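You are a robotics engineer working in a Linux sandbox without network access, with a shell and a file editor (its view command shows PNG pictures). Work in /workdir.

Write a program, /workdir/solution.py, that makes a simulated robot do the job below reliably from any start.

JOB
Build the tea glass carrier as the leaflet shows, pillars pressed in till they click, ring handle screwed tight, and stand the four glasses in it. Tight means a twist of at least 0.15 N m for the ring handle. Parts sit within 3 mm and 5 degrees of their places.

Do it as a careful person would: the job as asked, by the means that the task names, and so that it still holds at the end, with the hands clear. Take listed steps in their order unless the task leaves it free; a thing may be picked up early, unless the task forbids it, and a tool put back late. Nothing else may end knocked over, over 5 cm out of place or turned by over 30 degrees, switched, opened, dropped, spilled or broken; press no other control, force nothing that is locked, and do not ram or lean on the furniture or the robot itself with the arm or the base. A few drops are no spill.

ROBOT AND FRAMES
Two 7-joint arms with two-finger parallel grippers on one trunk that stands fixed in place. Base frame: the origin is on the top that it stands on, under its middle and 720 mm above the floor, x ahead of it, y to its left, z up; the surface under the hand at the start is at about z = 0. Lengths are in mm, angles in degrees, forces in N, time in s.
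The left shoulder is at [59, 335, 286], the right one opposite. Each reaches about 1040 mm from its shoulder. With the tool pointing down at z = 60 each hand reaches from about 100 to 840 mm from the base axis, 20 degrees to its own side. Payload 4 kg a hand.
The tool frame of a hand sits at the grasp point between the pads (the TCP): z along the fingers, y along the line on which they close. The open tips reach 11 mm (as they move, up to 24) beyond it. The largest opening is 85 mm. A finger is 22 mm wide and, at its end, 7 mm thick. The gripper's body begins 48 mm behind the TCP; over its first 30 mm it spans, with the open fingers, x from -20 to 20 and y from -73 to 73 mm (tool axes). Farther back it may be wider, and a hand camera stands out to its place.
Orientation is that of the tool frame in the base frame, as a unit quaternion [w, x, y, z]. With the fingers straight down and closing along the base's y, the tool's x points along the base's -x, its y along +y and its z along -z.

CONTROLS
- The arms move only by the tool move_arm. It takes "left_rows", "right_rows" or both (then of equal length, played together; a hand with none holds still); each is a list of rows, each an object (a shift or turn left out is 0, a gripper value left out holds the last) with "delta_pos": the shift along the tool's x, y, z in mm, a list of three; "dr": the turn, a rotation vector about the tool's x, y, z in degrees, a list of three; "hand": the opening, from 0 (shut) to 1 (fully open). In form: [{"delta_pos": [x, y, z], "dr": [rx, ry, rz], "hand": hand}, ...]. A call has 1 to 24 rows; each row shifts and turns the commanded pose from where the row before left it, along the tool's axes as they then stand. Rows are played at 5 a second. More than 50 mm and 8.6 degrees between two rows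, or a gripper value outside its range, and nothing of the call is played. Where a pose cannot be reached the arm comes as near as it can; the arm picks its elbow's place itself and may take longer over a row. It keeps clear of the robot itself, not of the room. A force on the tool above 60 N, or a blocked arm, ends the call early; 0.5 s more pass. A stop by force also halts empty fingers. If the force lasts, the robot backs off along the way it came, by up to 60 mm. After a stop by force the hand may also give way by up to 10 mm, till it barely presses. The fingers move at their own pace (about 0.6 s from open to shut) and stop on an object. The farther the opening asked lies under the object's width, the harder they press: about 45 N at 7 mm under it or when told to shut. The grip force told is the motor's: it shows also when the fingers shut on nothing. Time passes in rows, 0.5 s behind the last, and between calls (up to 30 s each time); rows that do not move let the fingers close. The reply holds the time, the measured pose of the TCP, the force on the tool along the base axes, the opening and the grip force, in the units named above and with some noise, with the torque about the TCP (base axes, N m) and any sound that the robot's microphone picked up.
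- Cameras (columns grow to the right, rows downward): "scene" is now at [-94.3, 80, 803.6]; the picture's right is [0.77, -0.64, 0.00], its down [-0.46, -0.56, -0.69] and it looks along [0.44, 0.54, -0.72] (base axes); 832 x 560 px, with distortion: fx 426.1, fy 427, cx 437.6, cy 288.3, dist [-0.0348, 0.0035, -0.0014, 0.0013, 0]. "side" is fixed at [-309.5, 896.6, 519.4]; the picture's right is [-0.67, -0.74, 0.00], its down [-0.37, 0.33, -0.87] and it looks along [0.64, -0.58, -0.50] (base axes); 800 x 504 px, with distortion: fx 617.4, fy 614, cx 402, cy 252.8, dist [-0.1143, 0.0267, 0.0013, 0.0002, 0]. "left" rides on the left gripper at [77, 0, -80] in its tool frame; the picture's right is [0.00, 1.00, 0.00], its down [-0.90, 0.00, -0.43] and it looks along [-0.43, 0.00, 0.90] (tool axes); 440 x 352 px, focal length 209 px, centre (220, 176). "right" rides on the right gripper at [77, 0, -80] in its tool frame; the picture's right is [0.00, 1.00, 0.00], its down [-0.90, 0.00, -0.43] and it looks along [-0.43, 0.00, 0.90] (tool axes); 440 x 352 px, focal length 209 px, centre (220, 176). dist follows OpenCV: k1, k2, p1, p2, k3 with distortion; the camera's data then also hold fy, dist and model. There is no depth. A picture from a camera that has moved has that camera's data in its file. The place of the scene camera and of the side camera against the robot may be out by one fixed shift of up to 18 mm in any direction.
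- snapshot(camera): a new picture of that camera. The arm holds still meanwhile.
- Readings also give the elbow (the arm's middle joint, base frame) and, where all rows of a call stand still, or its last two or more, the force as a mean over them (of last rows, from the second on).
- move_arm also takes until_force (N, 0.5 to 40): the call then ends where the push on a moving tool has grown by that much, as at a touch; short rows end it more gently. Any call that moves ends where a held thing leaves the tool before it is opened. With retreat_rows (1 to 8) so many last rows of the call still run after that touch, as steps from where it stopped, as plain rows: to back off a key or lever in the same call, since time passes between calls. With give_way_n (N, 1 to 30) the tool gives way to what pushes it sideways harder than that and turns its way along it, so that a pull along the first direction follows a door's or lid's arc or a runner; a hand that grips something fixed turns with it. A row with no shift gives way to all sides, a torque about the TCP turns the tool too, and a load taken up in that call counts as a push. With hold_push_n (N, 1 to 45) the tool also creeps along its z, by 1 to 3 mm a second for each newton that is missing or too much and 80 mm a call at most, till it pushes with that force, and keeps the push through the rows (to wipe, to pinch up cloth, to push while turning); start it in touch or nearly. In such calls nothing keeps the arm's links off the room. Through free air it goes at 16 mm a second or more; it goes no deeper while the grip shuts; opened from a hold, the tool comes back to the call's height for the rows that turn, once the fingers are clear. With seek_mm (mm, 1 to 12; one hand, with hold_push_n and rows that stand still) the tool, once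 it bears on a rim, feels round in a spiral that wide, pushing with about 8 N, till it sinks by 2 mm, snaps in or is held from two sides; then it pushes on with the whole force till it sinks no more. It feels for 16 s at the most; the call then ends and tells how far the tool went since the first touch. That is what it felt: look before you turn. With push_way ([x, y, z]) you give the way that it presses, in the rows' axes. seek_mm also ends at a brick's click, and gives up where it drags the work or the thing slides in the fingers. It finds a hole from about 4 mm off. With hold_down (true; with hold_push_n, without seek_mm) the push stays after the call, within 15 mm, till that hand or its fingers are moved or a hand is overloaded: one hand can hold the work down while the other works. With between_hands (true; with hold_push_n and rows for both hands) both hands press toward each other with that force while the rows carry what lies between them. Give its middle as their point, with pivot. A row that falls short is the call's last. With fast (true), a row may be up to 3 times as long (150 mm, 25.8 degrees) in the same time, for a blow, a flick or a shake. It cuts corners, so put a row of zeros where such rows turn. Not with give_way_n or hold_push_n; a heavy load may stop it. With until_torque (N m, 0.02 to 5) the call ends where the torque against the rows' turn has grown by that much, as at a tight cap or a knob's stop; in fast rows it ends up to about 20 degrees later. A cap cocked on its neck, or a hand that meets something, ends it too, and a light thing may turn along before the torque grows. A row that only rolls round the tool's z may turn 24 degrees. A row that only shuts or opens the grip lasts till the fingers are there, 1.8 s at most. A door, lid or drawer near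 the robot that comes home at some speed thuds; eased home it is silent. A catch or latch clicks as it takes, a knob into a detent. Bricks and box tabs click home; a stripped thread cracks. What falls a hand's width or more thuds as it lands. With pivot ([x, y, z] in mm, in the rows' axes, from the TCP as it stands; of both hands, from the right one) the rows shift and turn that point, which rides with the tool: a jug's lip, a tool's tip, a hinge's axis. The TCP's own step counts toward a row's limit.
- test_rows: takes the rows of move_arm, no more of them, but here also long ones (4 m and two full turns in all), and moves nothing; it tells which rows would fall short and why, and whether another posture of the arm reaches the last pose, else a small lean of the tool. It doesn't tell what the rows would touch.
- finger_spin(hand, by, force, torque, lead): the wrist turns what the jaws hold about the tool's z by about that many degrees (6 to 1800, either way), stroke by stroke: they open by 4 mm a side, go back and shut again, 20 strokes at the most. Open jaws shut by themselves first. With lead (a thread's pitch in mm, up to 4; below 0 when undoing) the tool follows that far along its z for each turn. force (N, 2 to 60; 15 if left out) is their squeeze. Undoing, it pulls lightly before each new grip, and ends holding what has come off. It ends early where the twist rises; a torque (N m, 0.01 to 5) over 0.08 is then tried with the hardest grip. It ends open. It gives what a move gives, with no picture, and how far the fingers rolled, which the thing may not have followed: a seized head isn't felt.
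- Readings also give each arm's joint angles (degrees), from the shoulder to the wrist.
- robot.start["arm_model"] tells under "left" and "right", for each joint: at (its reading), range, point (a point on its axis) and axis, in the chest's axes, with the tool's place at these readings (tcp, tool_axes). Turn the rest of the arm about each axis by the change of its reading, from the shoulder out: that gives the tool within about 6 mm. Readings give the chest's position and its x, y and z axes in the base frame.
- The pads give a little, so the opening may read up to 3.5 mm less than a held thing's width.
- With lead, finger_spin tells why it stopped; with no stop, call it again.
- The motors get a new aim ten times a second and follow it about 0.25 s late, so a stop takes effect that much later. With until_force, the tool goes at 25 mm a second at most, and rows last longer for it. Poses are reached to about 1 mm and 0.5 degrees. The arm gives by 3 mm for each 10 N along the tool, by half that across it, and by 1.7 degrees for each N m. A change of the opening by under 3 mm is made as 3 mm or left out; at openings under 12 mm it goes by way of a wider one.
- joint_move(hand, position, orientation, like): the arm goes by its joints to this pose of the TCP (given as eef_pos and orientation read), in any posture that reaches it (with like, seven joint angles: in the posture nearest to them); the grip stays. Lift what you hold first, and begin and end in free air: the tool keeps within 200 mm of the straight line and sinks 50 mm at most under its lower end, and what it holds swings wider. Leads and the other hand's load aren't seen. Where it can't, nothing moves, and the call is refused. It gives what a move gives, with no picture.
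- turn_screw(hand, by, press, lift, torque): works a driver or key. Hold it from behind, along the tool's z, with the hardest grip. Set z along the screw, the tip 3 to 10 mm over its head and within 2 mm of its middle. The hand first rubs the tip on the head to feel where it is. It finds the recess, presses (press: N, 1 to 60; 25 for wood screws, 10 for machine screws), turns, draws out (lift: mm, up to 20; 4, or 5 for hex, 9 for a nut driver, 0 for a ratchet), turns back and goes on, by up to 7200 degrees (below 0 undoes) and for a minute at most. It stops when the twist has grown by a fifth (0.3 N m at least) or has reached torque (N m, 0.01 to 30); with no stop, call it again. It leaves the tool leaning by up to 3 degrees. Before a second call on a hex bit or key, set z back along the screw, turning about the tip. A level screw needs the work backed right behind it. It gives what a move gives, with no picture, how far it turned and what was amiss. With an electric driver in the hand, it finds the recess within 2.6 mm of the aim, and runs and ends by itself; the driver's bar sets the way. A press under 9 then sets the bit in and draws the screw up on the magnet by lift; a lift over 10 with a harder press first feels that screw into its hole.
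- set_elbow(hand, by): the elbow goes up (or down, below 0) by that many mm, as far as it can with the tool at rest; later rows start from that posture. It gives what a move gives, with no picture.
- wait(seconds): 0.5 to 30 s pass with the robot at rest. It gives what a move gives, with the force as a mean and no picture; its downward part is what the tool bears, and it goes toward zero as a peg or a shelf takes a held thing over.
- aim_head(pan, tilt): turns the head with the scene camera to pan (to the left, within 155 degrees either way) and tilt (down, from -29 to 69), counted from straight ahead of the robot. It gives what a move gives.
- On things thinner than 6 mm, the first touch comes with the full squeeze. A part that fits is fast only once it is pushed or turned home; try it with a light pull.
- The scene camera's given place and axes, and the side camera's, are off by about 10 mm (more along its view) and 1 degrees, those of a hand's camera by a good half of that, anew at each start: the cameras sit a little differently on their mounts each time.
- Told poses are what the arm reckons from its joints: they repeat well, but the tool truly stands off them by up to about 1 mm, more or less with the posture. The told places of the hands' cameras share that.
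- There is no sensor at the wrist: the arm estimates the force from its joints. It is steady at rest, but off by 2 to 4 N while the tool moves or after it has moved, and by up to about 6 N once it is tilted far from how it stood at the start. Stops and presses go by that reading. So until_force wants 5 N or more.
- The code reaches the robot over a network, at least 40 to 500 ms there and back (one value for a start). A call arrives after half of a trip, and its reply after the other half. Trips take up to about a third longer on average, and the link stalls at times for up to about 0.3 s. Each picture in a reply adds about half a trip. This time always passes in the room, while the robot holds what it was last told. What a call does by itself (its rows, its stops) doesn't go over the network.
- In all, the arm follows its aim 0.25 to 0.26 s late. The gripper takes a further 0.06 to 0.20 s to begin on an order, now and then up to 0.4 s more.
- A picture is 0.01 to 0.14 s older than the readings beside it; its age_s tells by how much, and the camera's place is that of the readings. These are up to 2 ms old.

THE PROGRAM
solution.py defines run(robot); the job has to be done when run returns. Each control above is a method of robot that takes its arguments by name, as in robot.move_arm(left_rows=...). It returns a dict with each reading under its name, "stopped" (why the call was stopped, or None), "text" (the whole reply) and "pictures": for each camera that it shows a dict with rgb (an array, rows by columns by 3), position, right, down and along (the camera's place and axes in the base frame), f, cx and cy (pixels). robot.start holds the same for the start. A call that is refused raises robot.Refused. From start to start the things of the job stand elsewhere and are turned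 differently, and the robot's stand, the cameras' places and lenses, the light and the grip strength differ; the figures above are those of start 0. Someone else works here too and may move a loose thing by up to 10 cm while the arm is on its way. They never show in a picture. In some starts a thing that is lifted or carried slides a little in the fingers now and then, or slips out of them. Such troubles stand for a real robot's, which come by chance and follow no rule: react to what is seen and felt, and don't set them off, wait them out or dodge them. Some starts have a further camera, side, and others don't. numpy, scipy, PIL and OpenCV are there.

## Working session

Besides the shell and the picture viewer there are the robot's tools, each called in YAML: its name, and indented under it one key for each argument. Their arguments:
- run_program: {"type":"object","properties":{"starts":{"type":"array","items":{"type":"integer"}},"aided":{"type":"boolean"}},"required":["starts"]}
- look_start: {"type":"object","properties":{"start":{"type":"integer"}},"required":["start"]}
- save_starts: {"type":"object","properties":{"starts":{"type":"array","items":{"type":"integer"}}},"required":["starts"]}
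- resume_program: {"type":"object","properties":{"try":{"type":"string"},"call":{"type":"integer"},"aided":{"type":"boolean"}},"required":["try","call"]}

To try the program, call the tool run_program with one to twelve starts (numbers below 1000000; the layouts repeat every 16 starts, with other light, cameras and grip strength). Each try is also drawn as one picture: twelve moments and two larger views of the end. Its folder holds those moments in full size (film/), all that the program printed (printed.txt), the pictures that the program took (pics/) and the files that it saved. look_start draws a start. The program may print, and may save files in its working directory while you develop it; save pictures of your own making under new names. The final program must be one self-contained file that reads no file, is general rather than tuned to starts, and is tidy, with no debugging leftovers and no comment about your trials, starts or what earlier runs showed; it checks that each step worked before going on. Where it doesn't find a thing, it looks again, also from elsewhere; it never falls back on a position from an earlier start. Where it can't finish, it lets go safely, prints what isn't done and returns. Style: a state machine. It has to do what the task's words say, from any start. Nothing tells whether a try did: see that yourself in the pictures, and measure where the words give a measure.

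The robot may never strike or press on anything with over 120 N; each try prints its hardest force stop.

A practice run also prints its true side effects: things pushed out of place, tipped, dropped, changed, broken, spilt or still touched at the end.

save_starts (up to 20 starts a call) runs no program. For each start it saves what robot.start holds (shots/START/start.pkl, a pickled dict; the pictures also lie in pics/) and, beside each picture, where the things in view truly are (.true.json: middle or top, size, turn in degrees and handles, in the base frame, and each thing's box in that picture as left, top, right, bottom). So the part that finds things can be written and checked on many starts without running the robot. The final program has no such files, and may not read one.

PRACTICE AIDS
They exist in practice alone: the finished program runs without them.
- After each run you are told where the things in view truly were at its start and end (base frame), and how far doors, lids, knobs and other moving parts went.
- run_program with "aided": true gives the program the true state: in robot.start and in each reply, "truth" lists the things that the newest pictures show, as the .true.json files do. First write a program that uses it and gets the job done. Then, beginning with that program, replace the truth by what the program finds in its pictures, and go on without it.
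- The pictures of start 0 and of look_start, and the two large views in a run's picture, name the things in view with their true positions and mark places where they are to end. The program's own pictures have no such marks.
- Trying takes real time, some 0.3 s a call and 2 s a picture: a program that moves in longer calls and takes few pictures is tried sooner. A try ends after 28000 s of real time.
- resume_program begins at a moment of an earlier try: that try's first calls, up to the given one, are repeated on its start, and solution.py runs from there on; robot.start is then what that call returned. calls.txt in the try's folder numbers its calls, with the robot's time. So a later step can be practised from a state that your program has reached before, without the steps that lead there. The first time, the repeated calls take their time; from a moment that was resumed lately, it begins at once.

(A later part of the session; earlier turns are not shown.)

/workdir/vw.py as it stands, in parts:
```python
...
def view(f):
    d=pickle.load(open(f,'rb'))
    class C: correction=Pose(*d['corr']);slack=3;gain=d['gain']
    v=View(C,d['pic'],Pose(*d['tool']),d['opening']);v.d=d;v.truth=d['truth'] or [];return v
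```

```bash
cd /workdir; cat src/10_core.py src/30_camera.py; cat o32.py; cat devlib.py
```

```text
"""Builds the tea glass carrier and stands the four glasses in it.

The left arm does the work with its hand camera; the right arm keeps out of the way.
Lengths are in mm and angles in degrees, in the robot's base frame unless said otherwise.
"""
import copy
import itertools
from collections import namedtuple
from contextlib import suppress
from enum import Enum
from functools import cache, cached_property, lru_cache, partial, wraps

import cv2
import numpy as np
from scipy.spatial.distance import cdist
from scipy.spatial.transform import Rotation

# ---------------------------------------------------------------------------------------------
# The kit
# ---------------------------------------------------------------------------------------------

BOARD_HALF, BOARD_HEIGHT = (170.0, 215.0), 9.0
RACK = ((-97.5, -145.5), (50.0, 50.0), 12.0)        # what is fixed on the board: middle, half size, height
RACK_HOLE_OFFSET = 27.5
RAILS = [((-93.0, y), (65.0, 16.0), 10.0) for y in (-64.0, 64.0)]
TEA_THINGS = [((110.0, 355.0), (252.0, 80.0), 122.0), ((138.0, 385.0), (224.0, 80.0), 168.0),       # beside the board
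              ((100.0, -325.0), (240.0, 70.0), 14.0), ((260.0, -320.0), (105.0, 70.0), 98.0),
              ((220.0, -430.0), (145.0, 70.0), 130.0)]
LEAFLET_HALF_WIDTH, LEAFLET_LENGTH, LEAFLET_LEAN = 215.0, 326.0, 35.0
SQUARE = 75.0                       # half the side of the base and of the plate
BASE_HEIGHT = 20.0
SEAT_OFFSET, CORK_RADIUS = 40.0, 22.1
CORK_COLOUR = np.array([170.0, 134.0, 87.0])
SOCKET_OFFSET, SOCKET_RADIUS = 64.0, 4.0
PIN_LENGTH, PLATE_LEVEL, SLEEVE_LEVEL = 9.0, 48.0, 98.0     # levels of their tops over the base
ROD_RADIUS, ROD_HEIGHT = 4.0, 107.0
PLATE_THICKNESS, BIG_HOLE_RADIUS = 6.0, 25.6
CORNERS = np.array([[1, 1, 0], [-1, 1, 0], [-1, -1, 0], [1, -1, 0]], float)
SIDES = np.array([[1, 0, 0], [0, 1, 0], [-1, 0, 0], [0, -1, 0]], float)

UP = np.array([0.0, 0.0, 1.0])
FINGERS_DOWN = np.diag([-1.0, 1.0, -1.0])
MAX_OPENING = 85.0
CAMERA_PLACE = np.array([77.0, 0.0, -80.0])


class Setback(Exception):
    """A step did not work; the state machine looks at the scene again and retries."""


class OutOfReach(Setback):
    """The arm came only part of the way."""


# ---------------------------------------------------------------------------------------------
# Geometry
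# ---------------------------------------------------------------------------------------------

def norm(v):
    return float(np.linalg.norm(v))


def unit(v):
    v = np.asarray(v, float)
    return v / np.maximum(np.linalg.norm(v, axis=-1, keepdims=True), 1e-9)


def rotation(vector):
    """The matrix of a rotation vector."""
    return cv2.Rodrigues(np.radians(np.asarray(vector, float)))[0]


def rotation_vector(matrix):
    return Rotation.from_matrix(matrix).as_rotvec(degrees=True)


def spin(yaw):
    return rotation([0, 0, yaw])


def heading(v):
    return float(np.degrees(np.arctan2(v[1], v[0])))


def wrapped(angle):
    return (angle + 180) % 360 - 180


def angle_between(a, b):
    return float(np.degrees(np.arccos(np.clip(unit(a) @ unit(b), -1, 1))))


def swing(a, b):
    """The rotation vector of the shortest turn that takes direction a to direction b."""
    return unit(np.cross(a, b)) * angle_between(a, b)


def circle(count):
    t = np.linspace(0, 2 * np.pi, count, endpoint=False)
    return np.c_[np.cos(t), np.sin(t), np.zeros(count)]


class Pose:
    """A place and an orientation; pose * other chains them, pose(points) maps points."""

    def __init__(self, p=(0, 0, 0), R=np.eye(3)):
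        self.p, self.R = np.array(p, float), np.array(R, float)

    def __mul__(self, other):
        return Pose(self(other.p), self.R @ other.R)

    def __call__(self, points):
        return np.asarray(points, float) @ self.R.T + self.p

    def inverse(self):
        return Pose(-self.R.T @ self.p, self.R.T)

    def shifted(self, offset):
        return Pose(self.p + offset, self.R)

    def raised(self, height):
        return self.shifted(height * UP)

    def at_height(self, z):
        return self.raised(z - self.p[2])

    def nudged(self, change):
        """Shifted by change[:3] and turned about its own origin by change[3:]."""
        return Pose(self.p + change[:3], rotation(change[3:6]) @ self.R)

    @property
    def axis(self):
        return self.R[:, 2]

    @property
    def yaw(self):
        return heading(self.R[:, 0])

    @property
    def tilt(self):
        return angle_between(self.axis, UP)


def tool_orientation(yaw, lean=(0, 0)):
    """Fingers down, turned by yaw about the vertical, then leant by a level rotation vector."""
    return rotation([lean[0], lean[1], 0]) @ spin(yaw) @ FINGERS_DOWN


def tool_angles(R):
    """The lean (two numbers) and the yaw of a tool orientation."""
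    lean = swing(-UP, R[:, 2])
    return np.array([lean[0], lean[1], heading((rotation(lean).T @ R @ FINGERS_DOWN)[:, 0])])


def fingertip(opening):
    """How far the fingertips reach beyond the TCP at this opening."""
    return min(24.5, np.sqrt(57.15 ** 2 - (opening / 2 - 4.9) ** 2) - 32.0)


@lru_cache(maxsize=64)
def hand_boxes(opening):
    """The hand as boxes (low corner, high corner) in the tool frame, those of the fingertips first."""
    tip, half = fingertip(opening), opening / 2

    def span(z):
        return np.interp(z, (-85, tip - 46), (max(68, half + 31), half + 31))

    finger = [((-11, half, tip - 8), (11, half + 8, tip)),
              ((-11, half, tip - 38), (11, half + 14, tip - 8)),
              ((-15, half, tip - 52), (15, span(tip - 52), tip - 38)),
              ((-17, half, -48), (17, span(-48), tip - 52))]
    fingers = [box for a, b in finger for box in ((a, b), ((a[0], -b[1], a[2]), (b[0], -a[1], b[2])))]
    body = [((-20, -span(low), low), (20, span(low), high)) for low, high in ((-62, -48), (-100, -62))]
    body += [((-38, -38, -190), (38, 38, -85)),
             ((-62, -62, -380), (62, 62, -190)),
             ((-54, -19, -122), (-30, 19, -78)),
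             ((30, -14, -120), (96, 14, -76)),
             ((30, -48, -168), (74, 48, -128))]
    return np.array(fingers + body, float)


@cache
def swept_tips(width, opening):
    """Points that the fingertips pass, in the tool frame, as they shut from this opening to this width."""
    return np.array([(x, side * (w / 2 + y), fingertip(w) - z) for w in np.linspace(width, opening, 3)
                     for x in (-11, -4, 4, 11) for y in (0, 8) for z in (0, 8) for side in (-1, 1)])


def box_corners(boxes):
    pick = np.array(list(itertools.product((0, 1), repeat=3)))
    return boxes[:, pick, np.arange(3)]


# ---------------------------------------------------------------------------------------------
# Pictures
# ---------------------------------------------------------------------------------------------

class Camera:
    """The hand camera, with its corrections for colour and for how it sits on its mount."""

    def __init__(self, arm):
        self.arm = arm
        self.correction = Pose()
        self.gain = np.ones(3, np.float32)
        self.slack = 16             # pixels by which the fingers may be off their computed outline

    def look(self):
        picture = self.arm.robot.snapshot(camera=self.arm.side)["pictures"][self.arm.side]
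        return View(self, picture, self.arm.pose, self.arm.opening)

    def balance(self, views, base):
        """Sets the gain so that the cork discs of the base show in their known colour."""
        cork = base(np.vstack([SEAT_OFFSET * c + 8 * circle(8) for c in CORNERS]))
        seen = np.vstack([v.sample(v.rgb, cork)[v.sees(cork)] for v in views])
        self.gain = (CORK_COLOUR / np.median(seen, axis=0)).astype(np.float32)


def kept(method):
    """Keeps what a method of a view returns, for as long as the camera's settings stay."""
    @wraps(method)
    def keeping(view, *args):
        key = (method.__name__, args, view.camera.slack, tuple(view.camera.gain))
        if key not in view.store:
            view.store[key] = method(view, *args)
        return view.store[key]
    return keeping


class View:
    """One picture, with its projection and the colour measures that tell the parts apart."""

    MIXES = {"light": (0, 1, 0), "teal": (-1, 0, 1), "brass": (0, 0.66, -1), "red": (1, -2, 1)}

    def __init__(self, camera, picture, tool, opening):
        self.camera, self.tool, self.opening = camera, tool, opening
        axes = Rotation.from_matrix(np.c_[picture["right"], picture["down"], picture["along"]]).as_matrix()
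        self.told = Pose(picture["position"], axes)
        self.focal = float(picture["f"])
        self.centre = np.array([picture["cx"], picture["cy"]]) - 0.5
        self.rgb = cv2.GaussianBlur(np.asarray(picture["rgb"], np.float32), (0, 0), 0.6)
        self.hiders = list(tool(hand_outline(opening)))
        self.store = {}

    def past(self, bodies):
        """The same view, in which these bodies (each a set of points) hide what lies behind them."""
        view = copy.copy(self)
        view.hiders, view.store = self.hiders + bodies, {}
        return view

    @property
    def pose(self):
        return self.told * self.camera.correction

    def project(self, points):
        pose = self.pose
        local = (points - pose.p) @ pose.R
        return local[..., :2] / np.maximum(local[..., 2:], 1.0) * self.focal + self.centre

    def on_level(self, pixel, z):
        """Where the ray through a pixel meets the level z."""
        ray = self.pose.R @ np.r_[(np.asarray(pixel) - self.centre) / self.focal, 1]
        return self.pose.p + ray * (z - self.pose.p[2]) / ray[2]

    def sample(self, image, points):
        return sample(image, self.project(points))

    def sees(self, points):
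        return self.sample(self.free(), points) > 0.99

    @kept
    def free(self):
        """1 where the hand does not hide the scene."""
        mask = np.zeros(self.rgb.shape[:2], np.uint8)
        for piece in self.hiders:
            pixels = np.clip(self.project(piece), -4000, 4000).round().astype(np.int32)
            cv2.fillConvexPoly(mask, cv2.convexHull(pixels), 1)
        mask = cv2.dilate(mask, cv2.getStructuringElement(cv2.MORPH_ELLIPSE, (2 * self.camera.slack + 1,) * 2))
        return np.pad(1.0 - mask[2:-2, 2:-2], 2).astype(np.float32)

    @kept
    def measure(self, name):
        """A picture in which the material of this name stands out."""
        rgb = self.rgb * self.camera.gain
        if name == "clear":
            return 70 * np.log(rgb.mean(2) + 20)
        return rgb @ np.array(self.MIXES[name], np.float32)

    @kept
    def mask(self, name):
        """From 0 to 1: how surely each pixel shows the teal plate, brass or the red sleeve."""
        red, green, blue = np.moveaxis(self.rgb * self.camera.gain, 2, 0)
        if name == "teal":
            return np.clip(((green + blue) / 2 - red) / (green + 12) / 0.2 - 0.8, 0, 1)
        if name == "brass":
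            return np.clip((self.measure(name) - 0.04 * green - 4) / 10, 0, 1) * (red > green)
        return np.clip((self.measure(name) - 0.2 * red - 10) / 14, 0, 1) * (red > blue)

    @kept
    def grain(self, name, blur):
        """The direction of the edges (as a doubled angle, fading where they are weak), and free()."""
        image = self.measure(name) if name == "clear" else 40 * self.mask(name)
        gx, gy = (cv2.Sobel(image, cv2.CV_32F, *order, scale=1 / 8) for order in ((1, 0), (0, 1)))
        xx, yy, xy = (cv2.GaussianBlur(p, (0, 0), blur) for p in (gx * gx, gy * gy, gx * gy))
        weight = self.free() / (xx + yy + 3)
        return np.dstack([(xx - yy) * weight, 2 * xy * weight, self.free()])


def hand_outline(opening):
    """Convex pieces that cover what the hand camera sees of the hand."""
    tip, half = fingertip(opening), opening / 2
    finger = [[(x, y, z) for x in (-11, 11) for y, z in
               ((half, tip), (half + 7, tip), (half + 14, tip - 9), (half + 14, tip - 38), (half, tip - 38))],
              [(x, y, z) for x in (-17, 17) for y, z in
               ((half + 1, tip - 38), (half + 31, tip - 46), (72, -85), (10, -85), (min(half + 1, 12), -66))]]
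    palm = [(x, y, z) for x in (-20, 20) for y, z in ((-26, -47), (26, -47), (40, -85), (0, -85), (-40, -85))]
    return np.array(finger + (np.array(finger) * [1, -1, 1]).tolist() + [palm], float)


def sample(image, pixels):
    """The image's values at these (column, row) places; 0 outside the picture."""
    flat = np.asarray(pixels, np.float32).reshape(-1, 2)
    padded = np.zeros((-len(flat) % 1024 + len(flat) or 1024, 2), np.float32)
    padded[:len(flat)] = flat
    values = cv2.remap(image, padded.reshape(-1, 1024, 2), None, cv2.INTER_LINEAR)
    return values.reshape((-1,) + image.shape[2:])[:len(flat)].reshape(pixels.shape[:-1] + image.shape[2:])


def level_grid(centre, half, cell, z):
    """A square of points on the level z; rows run along x and columns along y."""
    steps = np.arange(-half, half + cell / 2, cell)
    x, y = np.meshgrid(centre[0] + steps, centre[1] + steps, indexing="ij")
    return np.dstack([x, y, np.full_like(x, z)])


import numpy as np,pickle,glob,sys
np.set_printoptions(precision=1,suppress=True,linewidth=200)
def offs(P,mid,G):
    P=np.array(P,float);c=np.vstack([P,mid]).mean(0)
    z=((P-c)@[1,1j])**4;a=np.angle(z.mean())/4
    g=((np.array(G,float)-c)@[1,1j])*np.exp(-1j*a)
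    return g-40*(np.sign(g.real)+1j*np.sign(g.imag)),g
R={208:([(434,361),(433,489),(498,425),(370,424)],[(435,425),(434,425),(434,425)],[(394,384),(475,466),(394,463),(474,384)]),
209:([(368,222),(432,287),(433,159),(496,223)],[(433,223),(432,223),(432,223)],[(392,261),(473,263),(475,183),(396,181)]),
210:([(430,287),(369,219),(437,159),(497,226)],[(433,223),(433,223),(433,223)],[(396,180),(472,264),(391,258),(477,183)]),
211:([(428,235),(436,107),(496,175),(368,167)],[(433,171),(432,171),(432,171)],[(474,133),(470,213),(389,208),(394,129)]),
212:([(432,160),(432,288),(368,224),(496,224)],[(433,224),(432,224),(432,224)],[(473,263),(393,263),(392,184),(473,184)]),
213:([(365,224),(429,160),(493,224),(428,288)],[(428,223),(429,224),(429,224)],[(387,263),(469,263),(388,183),(469,184)]),
214:([(496,275),(432,338),(368,274),(433,210)],[(433,274),(432,274),(432,274)],[(393,314),(474,315),(473,234),(391,235)]),
215:([(429,287),(365,224),(429,159),(493,223)],[(429,224),(429,223),(429,223)],[(389,182),(469,263),(470,183),(387,264)]),
216:([(494,226),(428,287),(366,221),(432,159)],[(430,223)]*3,[(389,261),(468,264),(391,182),(471,184)]),
217:([(494,227),(428,289),(366,224),(432,161)],[(431,226),(430,225),(430,225)],[(392,184),(470,267),(390,265),(472,186)]),
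218:([(367,225),(495,225),(432,289),(431,161)],[(431,225)]*3,[(392,265),(473,265),(471,185),(392,185)]),
219:([(379,235),(446,174),(386,107),(319,167)],[(382,171),(383,171),(382,171)],[(346,126),(420,212),(426,132),(341,208)])}
if __name__=='__main__':
  for k,v in R.items(): print(k,abs(offs(*v)[0]))
  A=[]
  for r in sorted(r for a in ('017','018','025','026') for r in glob.glob('runs/'+a+'*')):
    for f in sorted(glob.glob(r+'/view*.pkl'))[::-1][:5]:
        T=pickle.load(open(f,'rb'))['truth'] or []
        P=[t['centre'][:2] for t in T if t['name']=='brass pillar' and abs(t['centre'][2]-49)<2]
        G=[t['centre'][:2] for t in T if t['name']=='tea glass' and abs(t['centre'][2]-72)<3]
        M=[t['centre'][:2] for t in T if t['name'] in('carrier base','ring handle')]
        if len(P)==4 and len(G)==4:
            o=offs(P,M,G)[0];A+=list(abs(o));print(r[5:],abs(o),[t.get('tilt') for t in T if t['name']=='tea glass']);break
  print(np.percentile(A,[50,90,99,100]))
# ---- dev hooks
import pickle as _pk
np.set_printoptions(precision=2,suppress=True,linewidth=200)
_N=[0]; _LAST={}
import builtins as _b
def print(*a,**k):
    with open('log.txt','a') as f: _b.print(*a,file=f,**k)
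_TN={'pillar':'brass pillar','plate':'teal hole plate','sleeve':'red sleeve','ring handle':'ring handle','glass':'tea glass'}
def _look(self):
    o=self.arm.robot.snapshot(camera=self.arm.side)
    pic=o["pictures"][self.arm.side]
    v=View(self,pic,self.arm.pose,self.arm.opening)
    v.truth=o.get('truth'); v.n=_N[0]
    h=_LAST.get('hand');h=h and h.held
    _pk.dump(dict(pic=pic,tool=(v.tool.p,v.tool.R),opening=v.opening,truth=o.get('truth'),corr=(self.correction.p,self.correction.R),t=self.arm.reply['t'],gain=self.gain,joints=self.arm.read('joint angles'),held=h and (h.shape.name,h.pose.p,h.pose.R)),open('view%03d.pkl'%_N[0],'wb'))
    _N[0]+=1
    return v
Camera.look=_look
def _err(view,shape,pose):
    T=[t for t in view.truth or [] if t['name']==_TN[shape.name]]
    if not T: return ''
    t=min(T,key=lambda t:norm(t['centre']-pose.p))
    return 'v%d true-est %s tilt %s/%.1f'%(view.n,np.round(t['centre']-pose.p,1),t.get('tilt'),pose.tilt)
_rh=Hand.refit_held
def _rh2(self,view):
    _LAST['hand']=self;r=_rh(self,view);print('     ',_err(view,self.held.shape,view.tool*self.held.pose),'moved %.1f'%r);return r
Hand.refit_held=_rh2
_rf=Hand.refit
def _rf2(self,thing,views):
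    _LAST['hand']=self
    try: _rf(self,thing,views)
    finally: views and print('     ',_err(views[-1],thing.shape,thing.pose))
Hand.refit=_rf2
_pl=Arm.play
def _pl2(self,rows,**o):
    r=_pl(self,rows,**o)
    if 'heard' in r['text'] and 'snap' not in r['text']: print('HEARD',r['t'],r['text'].split('heard')[1][:80])
    return r
Arm.play=_pl2
_choose=Job.choose
def _dump(self):
    P=lambda p:(p.p.tolist(),p.R.tolist());sc=self.scene
    d=dict(t=self.arm.reply['t'],corr=P(self.camera.correction),gain=self.camera.gain.tolist(),board=P(sc.board),leaflet=sc.leaflet,base=P(sc.base),
           loose=[(t.shape.name,P(t.pose)) for t in sc.loose],mounted=[(t.shape.name,P(t.pose)) for t in sc.mounted],model=self.robot.start.get('arm_model'))
    open('state%02d%s.txt'%(len(sc.mounted),'_%d'%self.all_setbacks if self.setbacks else ''),'w').write(repr(d))
    return _choose(self)
_dump.__name__='choose';Job.choose=_dump
```

```bash
cd /workdir; python3 o33.py 028; cat o34.py | head -30; cat vw.py; cat src/20_arm.py
```

```text
028_start209 109 [ 0.7 -2.6  0.5 -1.   0.7 -0.7 -0.4 -0.9  0.   0.  -9.6  2.   0.3]
028_start222 138 [-1.4  2.7 -1.9 -0.1  1.4  2.4 -0.9  0.5  0.   0.  -6.1  4.   0.2]
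028_start224 86 [-2.4 -0.  -1.2 -0.8 -1.2  0.8  0.   0.   0.   0.  -9.6  0.   0.2]
32 total, believed-seat, true-believed(held), after-held, later, lean, tilt
mean [-0.   0.  -0.6  0.1  0.5  0.   0.2 -0.1 -0.  -0.  -8.6  0.5  0.2]
sd   [0.9 1.  0.8 0.9 0.9 0.8 0.9 0.9 0.1 0.1 9.2 0.9 0.1]
-30 1 [  0.6  -1.1  -0.7   1.    2.7  -1.6  -1.3  -0.5   0.    0.  -29.6   1.    0.2] [0. 0.]
-20 4 [  0.4   0.   -0.8  -0.6   1.3   0.3  -0.1   0.4   0.    0.  -20.    0.    0.2] [0.9 0.6]
-10 22 [-0.1  0.2 -0.7  0.2  0.4  0.1  0.3 -0.1 -0.  -0.  -9.8  0.5  0.2] [0.9 1.1]
10 5 [-0.3 -0.3 -0.2 -0.2 -0.3 -0.1  0.2 -0.1  0.   0.   9.9  0.4  0.2] [0.8 0.5]
[1.0, 0.48, 0.28, 0.28, 0.11] [1.0, 0.21, 0.46, 0.44, 0.15]
# how well the base shows through the plate, and how well a glass's offset is measured
from vw import *
import lib
lib.print=lambda *a,**k:None
class Covered(Base):
    @staticmethod
    def outline(eye):
        edges=Base.outline(eye)
        cr=[edges[:,0]+(eye-edges[:,0])*z/eye[2] for z in (42,48)]
        return edges[np.all([in_discs(c,BIG_HOLE_RADIUS-3)|~within(c,SQUARE+3) for c in cr],axis=0)]
def frame(T):
    P=np.array([t['centre'][:2] for t in T if t['name']=='brass pillar' and abs(t['centre'][2]-49)<2],float)
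    M=[t['centre'][:2] for t in T if t['name'] in('carrier base','ring handle')]
    if len(P)<4 or not M: return None
    c=np.vstack([P,M]).mean(0);a=np.angle((((P-c)@[1,1j])**4).mean())/4
    return Pose([*c,29],spin(np.degrees(a)))
def go(r):
    F=sorted(glob.glob(r+'/view*.pkl'));D=[pickle.load(open(f,'rb')) for f in F]
    ok=[i for i,d in enumerate(D) if any(t['name']=='ring handle' and abs(t['centre'][2]-157)<1 for t in d['truth'] or [])]
    first=[i for i in ok if D[i]['opening']>80]
    if not first: return None
    i=first[0];V=[view(F[i])];C=frame(D[i]['truth'])
    if not C: return None
    above=[C(SLEEVE.skin+73*UP),C(Pose(128*UP,spin(0))(HANDLE.skin)),C(Pose(128*UP,spin(90))(HANDLE.skin))]
    V=[v.past(above) for v in V];pil=[C(PILLAR.skin+64*s+19.5*UP) for s in SIDES]
    top=fit_pose(V,PLATE,C.raised(48),LEVEL,(6,3,2));b=fit_pose([v.past(pil) for v in V],Covered,top.pose.raised(-48),LEVEL,(3,2,2))
    pt=[t['centre'] for t in D[i]['truth'] if t['name']=='teal hole plate'][0]
    out=np.r_[(top.pose.p-C.p)[:2],top.pose.yaw-C.yaw,(b.pose.p-C.p)[:2],b.pose.yaw-C.yaw,b.support,b.seen,(pt-C.p)[:2]]
    T=D[-1]['truth'];C=frame(T);G=[np.array(t['centre'],float) for t in T if t['name']=='tea glass' and abs(t['centre'][2]-72)<3];E=[]
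    if C and len(G)==4:
import pickle,glob,sys,time,numpy as np
import lib
from lib import *
np.set_printoptions(precision=2,suppress=True,linewidth=200)
def view(f):
    d=pickle.load(open(f,'rb'))
    class C: correction=Pose(*d['corr']);slack=3;gain=d['gain']
    v=View(C,d['pic'],Pose(*d['tool']),d['opening']);v.d=d;v.truth=d['truth'] or [];return v
# ---------------------------------------------------------------------------------------------
# Motion
# ---------------------------------------------------------------------------------------------

class Arm:
    """Moves one arm through poses in the base frame and keeps its newest readings."""

    UPPER_ARM, FOREARM, HAND = 420.8, 314.3, 309.6
    EASY_POSTURE = [0, 10, 0, 90, 0, 80, 0]
    ROWS_PER_CALL = 24

    def __init__(self, robot, side):
        self.robot, self.side = robot, side
        model = robot.start["arm_model"][side]
        self.shoulder = np.add(model["point"][1], robot.start["chest position"])
        self.roll_sign = np.sign(np.dot(model["axis"][6], np.array(model["tool_axes"])[2]))
        self.reply = robot.start
        self.aim = self.pose
        self.clicks = 0

    def read(self, name):
        return np.array(self.reply[f"{self.side}_{name}"], float)

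    @property
    def pose(self):
        w, x, y, z = self.read("orientation")
        return Pose(self.read("eef_pos"), Rotation.from_quat([x, y, z, w]).as_matrix())

    @property
    def opening(self):
        return float(self.read("gripper_width"))

    @cached_property
    def column(self):
        """Points of the arm's own foot and shoulder."""
        return np.vstack([(46 if drop > 60 else 54) * circle(20) + self.shoulder - drop * UP
                          for drop in range(-45, 286, 15)])

    def wrist(self, pose):
        return pose.p - self.HAND * pose.axis - self.shoulder

    def roll(self, pose, near=0.0):
        """The last joint's angle at this pose with the elbow up, within half a turn of near."""
        return wrapped(heading(self.wrist(pose)) - 180 - tool_angles(pose.R)[2] - near) + near

    def elbow(self, pose):
        """The elbow's highest place, from the shoulder, for this pose."""
        wrist = self.wrist(pose)
        distance, level = norm(wrist), norm(wrist[:2])
        rise = np.arctan2(wrist[2], level) + np.arccos(np.clip(
            (self.UPPER_ARM ** 2 + distance ** 2 - self.FOREARM ** 2) / (2 * self.UPPER_ARM * distance), -1, 1))
        return self.UPPER_ARM * np.r_[np.cos(rise) * wrist[:2] / level, np.sin(rise)]

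    def strain(self, pose):
        """Near 0 for a pose in easy reach, 1 or more for one at a joint's limit or where the wrist may flip."""
        wrist = self.wrist(pose)
        distance = norm(wrist)
        if not 245 < distance < 725 or norm(wrist[:2]) < 120:
            return 9.0
        forearm, across = unit(wrist - self.elbow(pose)), unit(np.cross(UP, wrist))
        bend = angle_between(forearm, pose.axis)
        twist = abs(heading([np.cross(across, forearm) @ pose.axis, across @ pose.axis]))
        return max(0.0, (290 - distance) / 38, (distance - 670) / 50, (bend - 95) / 18, (30 - bend) / 15,
                   (twist - 55) / 35, (abs(self.roll(pose)) + twist / 3 - 135) / 35)

    @property
    def flipped(self):
        """Whether the wrist or the shoulder has gone over into a posture with little room to turn."""
        joints = self.read("joint angles")
        return joints[5] < 0 or abs(joints[[0, 2, 4]]).max() > 125

    def path(self, poses, step, turn):
        """Poses on the way from the present aim through these, at most step and turn apart.

        Place, lean and yaw change evenly, and the yaw goes the way round that the wrist allows.
        """
        here = np.r_[self.aim.p, tool_angles(self.aim.R)]
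        roll = self.roll(self.aim, self.roll_sign * self.read("joint angles")[6])
        here[5] = heading(self.wrist(self.aim)) - 180 - roll
        way = []
        for pose in poses:
            change = np.r_[pose.p, tool_angles(pose.R)] - here
            change[5] = wrapped(change[5])
            if abs(change[5]) > 15:
                change[5] = heading(self.wrist(pose)) - 180 - self.roll(pose) - here[5]
            count = int(np.ceil(max(norm(change[:3]) / step, norm(change[3:]) / turn, 1e-6)))
            for c in np.linspace(here, here + change, count + 1)[1:]:
                way.append(Pose(c[:3], tool_orientation(c[5], c[3:5])))
            here = here + change
        return way

    @staticmethod
    def _rows(start, way):
        steps = [a.inverse() * b for a, b in zip([start] + way, way)]
        return [{"delta_pos": s.p.tolist(), "dr": rotation_vector(s.R).tolist()} for s in steps]

    def play(self, rows, **options):
        self.reply = self.robot.move_arm(**{f"{self.side}_rows": rows}, **options)
        self.clicks += "snap" in self.reply["text"]
        return self.reply

    def can_reach(self, *poses):
        """Whether the arm can go through these poses from where it is."""
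        step, turn = 120.0, 40.0
        while len(way := self.path(poses, step, turn)) > self.ROWS_PER_CALL:
            step, turn = 1.3 * step, 1.3 * turn
        try:
            reply = self.robot.test_rows(**{f"{self.side}_rows": self._rows(self.aim, way)})
        except self.robot.Refused:
            return False
        return "fall short" not in reply["text"]

    def move(self, *poses, step=40.0, turn=7.0, opening=None, **options):
        """Goes through the poses. Returns whether a touch that was asked for ended the move."""
        way = self.path(poses, step, turn)
        way += way[-1:] * (not options)
        calls = int(np.ceil(len(way) / (self.ROWS_PER_CALL if options else 14)))
        for call, indices in enumerate(np.array_split(np.arange(len(way)), calls)):
            if call and not options:
                self.raise_elbow()
            part = [way[k] for k in indices]
            rows = self._rows(self.aim, part)
            if opening is not None:
                rows[0]["hand"] = opening / MAX_OPENING
            reply = self.play(rows, **options)
            error = part[-1].inverse() * self.pose
            on_course = norm(error.p) < 1.3 and norm(rotation_vector(error.R)) < 0.5
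            self.aim = part[-1] if on_course and not reply["stopped"] else self.pose
            if reply["stopped"] and "as was asked" in reply["stopped"]:
                return True
            if reply["stopped"]:
                raise Setback(f"the move was stopped ({reply['stopped']})")
            if "out of reach" in reply["text"]:
                self.aim = self.pose
                if norm(error.p) > 8 or norm(rotation_vector(error.R)) > 3:
                    raise OutOfReach("a pose is out of reach")
        return False

    def push(self, force, rows, **options):
        """Plays the rows while pushing straight down with this force."""
        reply = self.play(rows, hold_push_n=force, push_way=(-UP @ self.pose.R).tolist(), **options)
        self.aim = self.pose
        return reply

    def settle(self, pose, within=0.45):
        """Trims away what is left between the measured pose and this one."""
        for _ in range(3):
            error = self.pose.inverse() * pose
            if norm(error.p) < within and norm(rotation_vector(error.R)) < 0.3:
                break
            self.aim = self.pose
            self.move(pose)
        self.aim = pose

    def grip(self, opening):
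        """Drives the fingers toward this opening and returns the one that they reach."""
        self.play([{"hand": float(np.clip(opening / MAX_OPENING, 0, 1))}])
        return self.opening

    def raise_elbow(self):
        """Takes the elbow back up if it has sunk toward the things on the table."""
        sunk = (self.shoulder + self.elbow(self.aim))[2] - self.read("elbow")[2]
        if sunk > 70:
            with suppress(self.robot.Refused):
                self.reply = self.robot.set_elbow(hand=self.side, by=sunk - 10)
            print('elbow', round(sunk), self.read('elbow')[2], self.pose.p - self.aim.p, self.read('joint angles'))  # DEV
            self.aim = self.pose

    def rise(self, height, step=30.0):
        """Goes straight up to this height, or as far as the arm can."""
        with suppress(OutOfReach):
            if height > self.aim.p[2] + 1:
                self.move(self.aim.at_height(height), step=step)

    def unwind(self, place):
        """Goes by the joints toward an easy posture, with the fingers down at this place high above the things."""
        print('UNWIND', self.read('joint angles'))  # DEV
        self.rise(330)
        if self.aim.p[2] < 280:
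            self.move(Pose(self.aim.p + 60 * UP, tool_orientation(tool_angles(self.aim.R)[2])))
            self.rise(330)
        x, y, z, w = Rotation.from_matrix(tool_orientation(heading(place - self.shoulder) - 180)).as_quat()
        for posture in ({"like": self.EASY_POSTURE}, {}, {"like": self.EASY_POSTURE}):
            with suppress(self.robot.Refused):
                self.reply = self.robot.joint_move(hand=self.side, position=list(place), orientation=[w, x, y, z],
                                                   **posture)
                if posture:
                    break
        print('UNWOUND', self.read('joint angles'), self.pose.p)  # DEV
        self.aim = self.pose

    def release(self, opening):
        """Opens the fingers; the arm then relaxes, and goes on from where that leaves it."""
        self.grip(opening)
        self.aim = self.pose
```

```bash
cd /workdir; cat src/50_plan.py; nproc
```

```text
# ---------------------------------------------------------------------------------------------
# Planning
# ---------------------------------------------------------------------------------------------

FINGERTIPS = slice(0, 4)            # rows of hand_boxes()
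NO_WAY = 100.0
FIRST_ROLL = -120.0                 # of the wrist, as the ring handle is set on the rod


def box_gaps(boxes, points):
    """The distance of each box from the nearest of the points."""
    points = points[(points > boxes.min((0, 1)) - 25).all(1) & (points < boxes.max((0, 1)) + 25).all(1)]
    outside = np.maximum(np.maximum(boxes[:, :1] - points, points - boxes[:, 1:]), 0)
    return np.sqrt((outside ** 2).sum(2).min(1, initial=25.0 ** 2))


def cheapest(options, limit=16.0):
    """The cost and the result of the best of the options (least cost, function for the further cost, result)."""
    best = (NO_WAY, None)
    for least, further, result in sorted(options, key=lambda option: option[0]):
        if least >= limit - 0.2:
            break
        if (cost := least + further()) < limit:
            limit, best = cost, (cost, result)
    return best


class Space:
    """Rates poses of the hand by how well the arm reaches them and how clear they are."""

    chance = np.random.default_rng(0)

    def __init__(self, arm, scene, variety, without=None):
        self.arm, self.scene = arm, scene
        self.variety = variety          # a random share of each rating, so that a retry goes another way
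        self.points = np.vstack([scene.obstacles(without), arm.column])

    def room(self, tool, opening, held=None):
        """The hand's clearance, up to 25; what the fingertips have counts for more than the rest."""
        boxes = hand_boxes(opening)
        if held:
            boxes = np.vstack([boxes, [[held.points.min(0), held.points.max(0)]]])
        corners = tool(box_corners(boxes))
        gaps = box_gaps(boxes, tool.inverse()(self.points))
        height = (corners[..., 2] - self.scene.floor(corners)).min(1)
        gaps[FINGERTIPS] *= 2.5
        height[FINGERTIPS] *= 20
        return min(gaps.min(), height.min())

    def cost(self, tool, opening):
        strain = self.arm.strain(tool)
        if strain > 1.2 or (room := self.room(tool, opening)) < 3:
            return NO_WAY
        return 1.5 * strain ** 2 + 3 * (max(0.0, 22 - room) / 18) ** 2

    def effort(self, tool):
        aim = self.arm.aim
        return (abs(self.arm.roll(tool) - self.arm.roll(aim)) / 400 + norm(tool.p - aim.p) / 1000 +
                self.variety * self.chance.random())

    def free_spots(self, radius, count=8):
        """Places on the bare board with this much room around them, well apart from each other."""
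        spots = self.scene.board(rectangle_points(np.subtract(BOARD_HALF, radius), 12))
        gaps = cdist(spots[:, :2], self.points[self.points[:, 2] > BOARD_HEIGHT + 3, :2]).min(1)
        chosen = []
        for k in np.argsort(-gaps):
            if gaps[k] > radius + 8 and len(chosen) < count and all(norm(spots[k] - s) > 45 for s in chosen):
                chosen.append(spots[k])
        return chosen


class Grasp(namedtuple("Grasp", "station width depth yaw lean bank play", defaults=[0, 26])):
    """Where a thing is gripped (a point in its frame), its width there, how far from the fingertips
    that point lies on the pads, the hand's yaw against the thing, its lean in the pads' plane, how
    far it is banked round a lying thing, and how much wider than the thing the fingers open."""

    @property
    def opening(self):
        return min(MAX_OPENING, self.width + self.play)

    @property
    def release(self):
        return max(self.opening - 6, self.width + 9)

    def tool(self, thing, scene):
        """The pose of the hand, raised as far as the fingertips need to stay off the ground."""
        R = thing.frame @ rotation([self.bank, 0, 0]) @ tool_orientation(self.yaw) @ rotation([0, self.lean, 0])
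        tool = Pose(thing.pose(self.station) - (fingertip(self.width) - self.depth) * R[:, 2], R)
        tips = tool(swept_tips(self.width, self.opening)) + 2 * CORNERS[:, None]
        ground = scene.floor(tips) if thing.shape is PLATE else scene.level(tips)
        rise = max(0.0, (ground + 1.2 - tips[..., 2]).max())
        level = unit(R[:, 0] * [1, 1, 0])
        shifts = sorted(np.linspace(-rise, rise, 11), key=abs)
        return max((tool.shifted(rise * UP + shift * level) for shift in shifts),
                   key=lambda pose: round(min(6.0, self.bite(thing, pose)), 1))

    def bite(self, thing, tool):
        """How far inside the pads' edges the station lies."""
        x, _, z = tool.inverse()(thing.pose(self.station))
        return min(11 - abs(x), fingertip(self.width) - z)


def mounting_grasps(shape, most_lean=30):
    """Grasps of an upright thing from which it can be put in its place."""
    if shape is PLATE:
        return [Grasp(SEAT_OFFSET * side - 3 * UP, 33.5, 7.0, heading(side) + 180, lean)
                for side in SIDES for lean in (0, -8, 8, -16, 16)]
    station, width, depth = {PILLAR: (12, 14, 10.5), SLEEVE: (13, 22, 12), HANDLE: (-22, 26, 5.5),
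                             GLASS: (32, 54, 12)}[shape]
    yaws, leans = ((90, 270), (0,)) if shape is HANDLE else (range(0, 360, 15), range(-most_lean, most_lean + 1, 10))
    return [Grasp(station * UP, width, depth, yaw, lean) for yaw in yaws for lean in leans]


def righting_grasps(thing):
    """Grasps of a fallen thing that come from its top's side, so that it can be stood up."""
    station, width, depth = {PILLAR: (10, 14, 8), SLEEVE: (10, 22, 10), HANDLE: (Handle.RING_Z, 45, 8),
                             GLASS: (14, 50, 14)}[thing.shape]
    return [Grasp(station * UP, width, depth, yaw, sign * lean) for yaw, sign in ((0, 1), (180, -1))
            for lean in range(-10, 56, 5) if 20 <= thing.pose.tilt - lean <= 65]


def shifting_grasps(thing):
    """Grasps of a fallen thing by which it can be laid down somewhere better."""
    station, width, depth = {PILLAR: (0, 14, 8), SLEEVE: (0, 22, 12), HANDLE: (-26, 26, 10),
                             GLASS: (0, 48, 14)}[thing.shape]
    return [Grasp(station * UP, width, depth, yaw, lean, bank, 18) for yaw in (0, 180) for lean in range(-50, 51, 10)
            for bank in range(-28, 29, 7)]


def tight_grasps(thing):
    """More such grasps, for where there is little room: barely open, off the middle, or end to end."""
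    shape = thing.shape
    stations = {PILLAR: ((-12, 14), (0, 14), (14, 14)), SLEEVE: ((-14, 22), (0, 22), (14, 22)),
                HANDLE: ((-28, 26), (-21, 26), (Handle.RING_Z, 45)), GLASS: ((-22, 44), (0, 48), (20, 51))}[shape]
    grasps = [Grasp(station * UP, width, 14 if shape is GLASS else 8, yaw, lean, bank, 10)
              for station, width in stations for yaw in (0, 180) for lean in range(-45, 46, 15)
              for bank in range(-30, 31, 10) if not (bank and station == Handle.RING_Z)]
    if shape in (PILLAR, SLEEVE) and abs(thing.pose.tilt - 90) < 6:
        grasps += [Grasp(0 * UP, 2 * shape.half, 8, yaw, lean, 0, 12)
                   for yaw in (90, 270) for lean in range(-40, 41, 10)]
    return grasps


def tool_for(pose, hold):
    """The pose of the hand that takes a thing, held like this, to this pose; a lying one may stay rolled."""
    if pose.tilt > 45:
        across = unit(np.cross(hold.axis, UP))
        hold = Pose(hold.p, np.c_[np.cross(across, hold.axis), across, hold.axis])
        pose = Pose(pose.p, spin(heading(pose.axis)) @ rotation([0, pose.tilt, 0]))
    return pose * hold.inverse()


class Kind(Enum):
    MOUNT = "put it in its place"
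    STAND = "stand it on its foot"
    LAY = "lay it down where it can be stood up from"


def pick_cost(space, thing, grasp):
    tool = grasp.tool(thing, space.scene)
    bite = grasp.bite(thing, tool)
    if bite < 2.5:
        return NO_WAY
    return space.cost(tool, grasp.opening) + (max(0.0, 6 - bite) / 2.5) ** 2


class Errand:
    """Rates the places to which a part of this shape can be taken."""

    def __init__(self, space, shape, kind):
        self.space, self.shape, self.kind = space, shape, kind
        if kind is Kind.MOUNT:
            self.goals = [space.scene.base * seat for seat in space.scene.seats(shape)]
        elif shape is PLATE or shape is PILLAR and kind is Kind.STAND:
            self.goals = []
        elif kind is Kind.STAND:
            self.goals = [shape.resting(0, yaw).shifted(spot) for spot in space.free_spots(shape.radius + 12)
                          for yaw in range(0, 360, 20)]
        else:
            self.goals = [shape.resting(shape.tilts[-1][0], yaw).shifted(spot)
                          for spot in space.free_spots(shape.half + 8) for yaw in range(0, 360, 30)]
        self.next_pick = cache(self.next_pick)

    def next_pick(self, goal):
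        """The cost of taking the part up again from this goal."""
        thing = Thing(self.shape, goal)
        if self.kind is Kind.MOUNT:
            return 0.0
        if self.kind is Kind.STAND:
            grasps = [g for g in mounting_grasps(self.shape) if g.lean == 0 and g.yaw % 90 == 0]
        else:
            grasps = [g for g in righting_grasps(thing) if g.lean in (-40, 45, 50)]
        return min(pick_cost(self.space, thing, grasp) for grasp in grasps)

    def reachable_goal(self, hold, opening):
        """The best goal that the arm can reach from where it is, or None."""
        arm = self.space.arm
        for _ in range(8):
            _, goal = self.best_goal(hold, opening)
            if not goal:
                break
            tool, height = tool_for(goal, hold), max(200, arm.aim.p[2])
            if arm.flipped or arm.can_reach(arm.aim.at_height(height), tool.at_height(height), tool):
                return goal
            print('goal out of reach', goal.p)  # DEV
            self.goals.remove(goal)
        return None

    def best_goal(self, hold, opening):
        """The cost and the pose of the best goal for a part that has the pose hold in the hand."""
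        space, options = self.space, []
        leftmost = max((goal.p[1] for goal in self.goals), default=0)

        def further(goal, tool):
            cost = space.cost(tool, opening)
            return cost if cost >= NO_WAY else cost + self.next_pick(goal)

        for goal in self.goals:
            tool = tool_for(goal, hold)
            least = space.effort(tool) / 2 + min(NO_WAY, space.arm.strain(tool) ** 4)
            if self.shape is HANDLE and self.kind is Kind.MOUNT:
                least += abs(space.arm.roll(tool) - FIRST_ROLL) / 15
            if self.shape is PILLAR and self.kind is Kind.MOUNT:
                least += (leftmost - goal.p[1]) / SOCKET_OFFSET     # the cramped socket beside the glasses goes first
            options.append((least, partial(further, goal, tool), goal))
        return cheapest(options)


def plan(space, thing, due=True):
    """How to grip the thing and what to do with it: (grasp, kind), or None.

    A thing that is hard to get at, or that is not due but in the way, is taken to a better spot.
    """
    if thing.upright:
        direct, detour = (Kind.MOUNT, mounting_grasps(thing.shape)), (Kind.STAND, mounting_grasps(thing.shape, 40))
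        last_resort = (Kind.STAND, [grasp._replace(play=10) for grasp in detour[1]])
    else:
        direct = (Kind.MOUNT if thing.shape is PILLAR else Kind.STAND, righting_grasps(thing))
        detour, last_resort = (Kind.LAY, shifting_grasps(thing)), (Kind.LAY, tight_grasps(thing))
    for (kind, grasps), limit in ((direct, 12 if thing.moves else 7), (detour, 16), (direct, 16), (last_resort, 16)):
        if not due if kind is Kind.MOUNT else thing.moves > 3:
            continue
        errand, options = Errand(Space(space.arm, space.scene, space.variety, thing), thing.shape, kind), []
        for grasp in grasps:
            tool = grasp.tool(thing, space.scene)
            least = pick_cost(space, thing, grasp) + space.effort(tool) + 6 * abs(tool.R[2, 1])
            least += abs(grasp.lean) / 15 if thing.upright or kind is Kind.LAY else 0
            goal = partial(errand.best_goal, tool.inverse() * thing.pose, grasp.opening)
            options.append((least, cache(lambda goal=goal: goal()[0]), grasp))
        for _ in range(16):
            _, grasp = cheapest(options, limit)
            print(kind.name, 'cost', _)  # DEV
            if not grasp:
                break
            tool = grasp.tool(thing, space.scene)
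            if space.arm.can_reach(tool.at_height(max(200, space.arm.aim.p[2])), tool):
                return grasp, kind
            options = [option for option in options if option[2] is not grasp]
    return None


2
```

```bash
cd /workdir; grep -a -n -E "^==|held glass|true-est|lower|seated|rim|gripped" runs/028_start222/log.txt | tail -75 | cut -c1-190; cat > o36.py <<'E'
from vw import *
import cv2
r=sys.argv[1];F=sorted(glob.glob(r+'/view*.pkl'))
ims=[]
for i in map(int,sys.argv[2:]):
    v=view(F[i]);im=cv2.resize(np.asarray(v.d['pic']['rgb']),None,fx=2,fy=2,interpolation=cv2.INTER_CUBIC);ims.append(im)
while len(ims)%2: ims.append(ims[0]*0)
cv2.imwrite('v/a.png',np.vstack([np.hstack(ims[i:i+2]) for i in range(0,len(ims),2)])[:,:,::-1])
E
python3 o36.py runs/028_start222 137 138 139 -2
```

```text
296:lower [ 0.72 -0.1  -0.19] [-0.8  0.4 -1.1] stopped in row 14 (left hand): the force on the tool changed by as much as was asked; the commanded pose now lies on the row's line, as far alo
297:lower [ 0.02  0.1  -0.09] [-0.4 -0.1 -1.1] stopped in row 2 (left hand): the force on the tool changed by as much as was asked; the commanded pose now lies on the row's line, as far alon
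298:== check 825.8
300:seated? glass 1 [-0.5  -0.6  -0.55] tilt 0.4 score 0.68
301:rim 0.82
302:== choose 828.7
304:== fetch 828.7
306:      v115 true-est [ 0.5 -0.7  0.5] tilt 0/0.0
310:      v116 true-est [0.6 0.1 0.5] tilt 0/0.0
312:      v117 true-est [0.6 0.5 0.5] tilt 0/0.0
313:gripped 52.1 16.4 [ 1.6 -0.7 -3. ] [ 0.08 -0.28 -0.08]
314:== mount 853.3
316:held glass [ 5.62  0.11 40.11] firm 0.81 slid 0.73 swung 0.68 moved 0.47 52.1
317:      v118 true-est [ 0.2 -0.1  0.5] tilt 1/0.1 moved 0.2
319:held glass [ 5.58  0.06 40.11] firm 0.82 slid 0.74 swung 0.70 moved 0.47 52.1
320:      v119 true-est [ 0.6 -0.3  0.7] tilt 0/0.1 moved 0.1
322:lower [ 0.17 -0.11 -0.14] [ 0.4 -0.7  0.1] None []
323:lower [ 0.47  0.09 -0.14] [-0.1 -0.6  0.2] None []
324:== check 875.9
326:seated? glass 1 [-0.3   0.15 -0.69] tilt 0.8 score 0.59
327:rim 0.85
328:== choose 879.4
330:== fetch 879.4
332:      v121 true-est [ 1.3 -0.4  0.5] tilt 0/0.0
336:      v122 true-est [ 1.5 -0.4  0.5] tilt 0/0.0
338:      v123 true-est [ 1.5 -0.4  0.5] tilt 0/0.0
339:gripped 53.1 21.8 [ 1.2 -1.  -1.2] [-0.08 -0.23 -0.59]
340:== mount 902.8
342:held glass [10.73 -0.16 38.19] firm 0.74 slid 0.66 swung 0.63 moved 0.48 53.1
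343:      v124 true-est [ 2.  -0.8  0.4] tilt 0/0.3 moved 0.2
345:held glass [10.71 -0.04 38.23] firm 0.75 slid 0.67 swung 0.63 moved 0.46 53.1
346:      v125 true-est [ 2.  -0.8  0.4] tilt 0/0.1 moved 0.2
348:lower [-1.27  0.36 -0.21] [ 0.4 -0.7  1.9] None []
349:lower [-0.27  0.46 -0.21] [ 0.7 -1.7 -1.2] stopped in row 2 (left hand): the force on the tool changed by as much as was asked; the commanded pose now lies on the row's line, as far alon
350:== check 927.0
352:seated? glass 1 [-0.22  0.22 -0.72] tilt 0.9 score 0.65
353:rim 0.90
354:== choose 929.9
355:== fetch 929.9
357:      v129 true-est [ 0.3 -0.9 -0.9] tilt 46/46.2
361:      v130 true-est [ 0.3 -0.9 -0.8] tilt 46/46.4
363:      v131 true-est [ 0.4 -0.9 -0.7] tilt 46/46.6
364:gripped 50.0 27.4 [-0.4 -1.6 -2.2] [-0.01  0.25  0.37]
365:== put_down 956.1
367:held glass [-11.96  -0.01  17.36] firm 0.70 slid 0.72 swung 0.59 moved 0.61 50.0
368:      v132 true-est [-0.6 -0.3 -0.5] tilt 0/0.8 moved 2.4
369:held glass [-11.91  -0.04  17.47] firm 0.89 slid 0.85 swung 0.77 moved 0.61 50.0
370:      v133 true-est [-0.4 -0.5 -0. ] tilt 1/0.1 moved 0.2
371:lower [0.37 0.67 3.02] [-1.4  1.2  1.6] stopped in row 6 (left hand): the force on the tool changed by as much as was asked; the commanded pose now lies on the row's line, as far along a
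372:== fetch 972.5
374:      v134 true-est [ 0.8 -0.2  0.5] tilt 0/0.0
378:      v135 true-est [ 1.1 -0.1  0.5] tilt 0/0.0
380:      v136 true-est [1.3 0.1 0.5] tilt 0/0.0
381:gripped 52.1 16.1 [-0.1 -1.7 -2.3] [-0.01  0.37  0.13]
382:== mount 994.2
384:held glass [ 2.94  0.1  40.69] firm 0.36 slid 0.33 swung 0.37 moved 0.19 51.7
385:      v137 true-est [-0.7 -2.7 -3.7] tilt 4/4.5 moved 5.9
387:held glass [ 3.03  0.17 40.71] firm 0.53 slid 0.45 swung 0.40 moved 0.28 51.7
388:      v138 true-est [ 0.1 -2.6 -4.9] tilt 4/0.2 moved 0.2
390:lower [-0.09  0.3   5.3 ] [-0.5  0.3 -2.2] stopped in row 14 (left hand): the force on the tool changed by as much as was asked; the commanded pose now lies on the row's line, as far alo
392:lower [ 0.31 -0.7   4.5 ] [ 3.1 -1.4 -1.4] stopped in row 3 (left hand): the force on the tool changed by as much as was asked; the commanded pose now lies on the row's line, as far alon
393:== check 1021.1
395:seated? glass 1 [-1.    0.24 -0.6 ] tilt 0.3 score 0.62
396:rim 0.82
397:== choose 1022.5
398:== inspect 1022.5
402:seated? glass 4 [-0.66  0.06  0.14] tilt 0.4 score 0.53
403:rim 0.91
404:seated? glass 4 [ 0.31 -0.14 -0.3 ] tilt 0.8 score 0.54
405:rim 0.93
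406:seated? glass 4 [-0.21 -0.04  0.56] tilt 1.0 score 0.51
407:rim 0.68
408:seated? glass 4 [-0.44  0.32 -0.11] tilt 0.3 score 0.51
409:rim 0.75
410:== finish 1039.8
```

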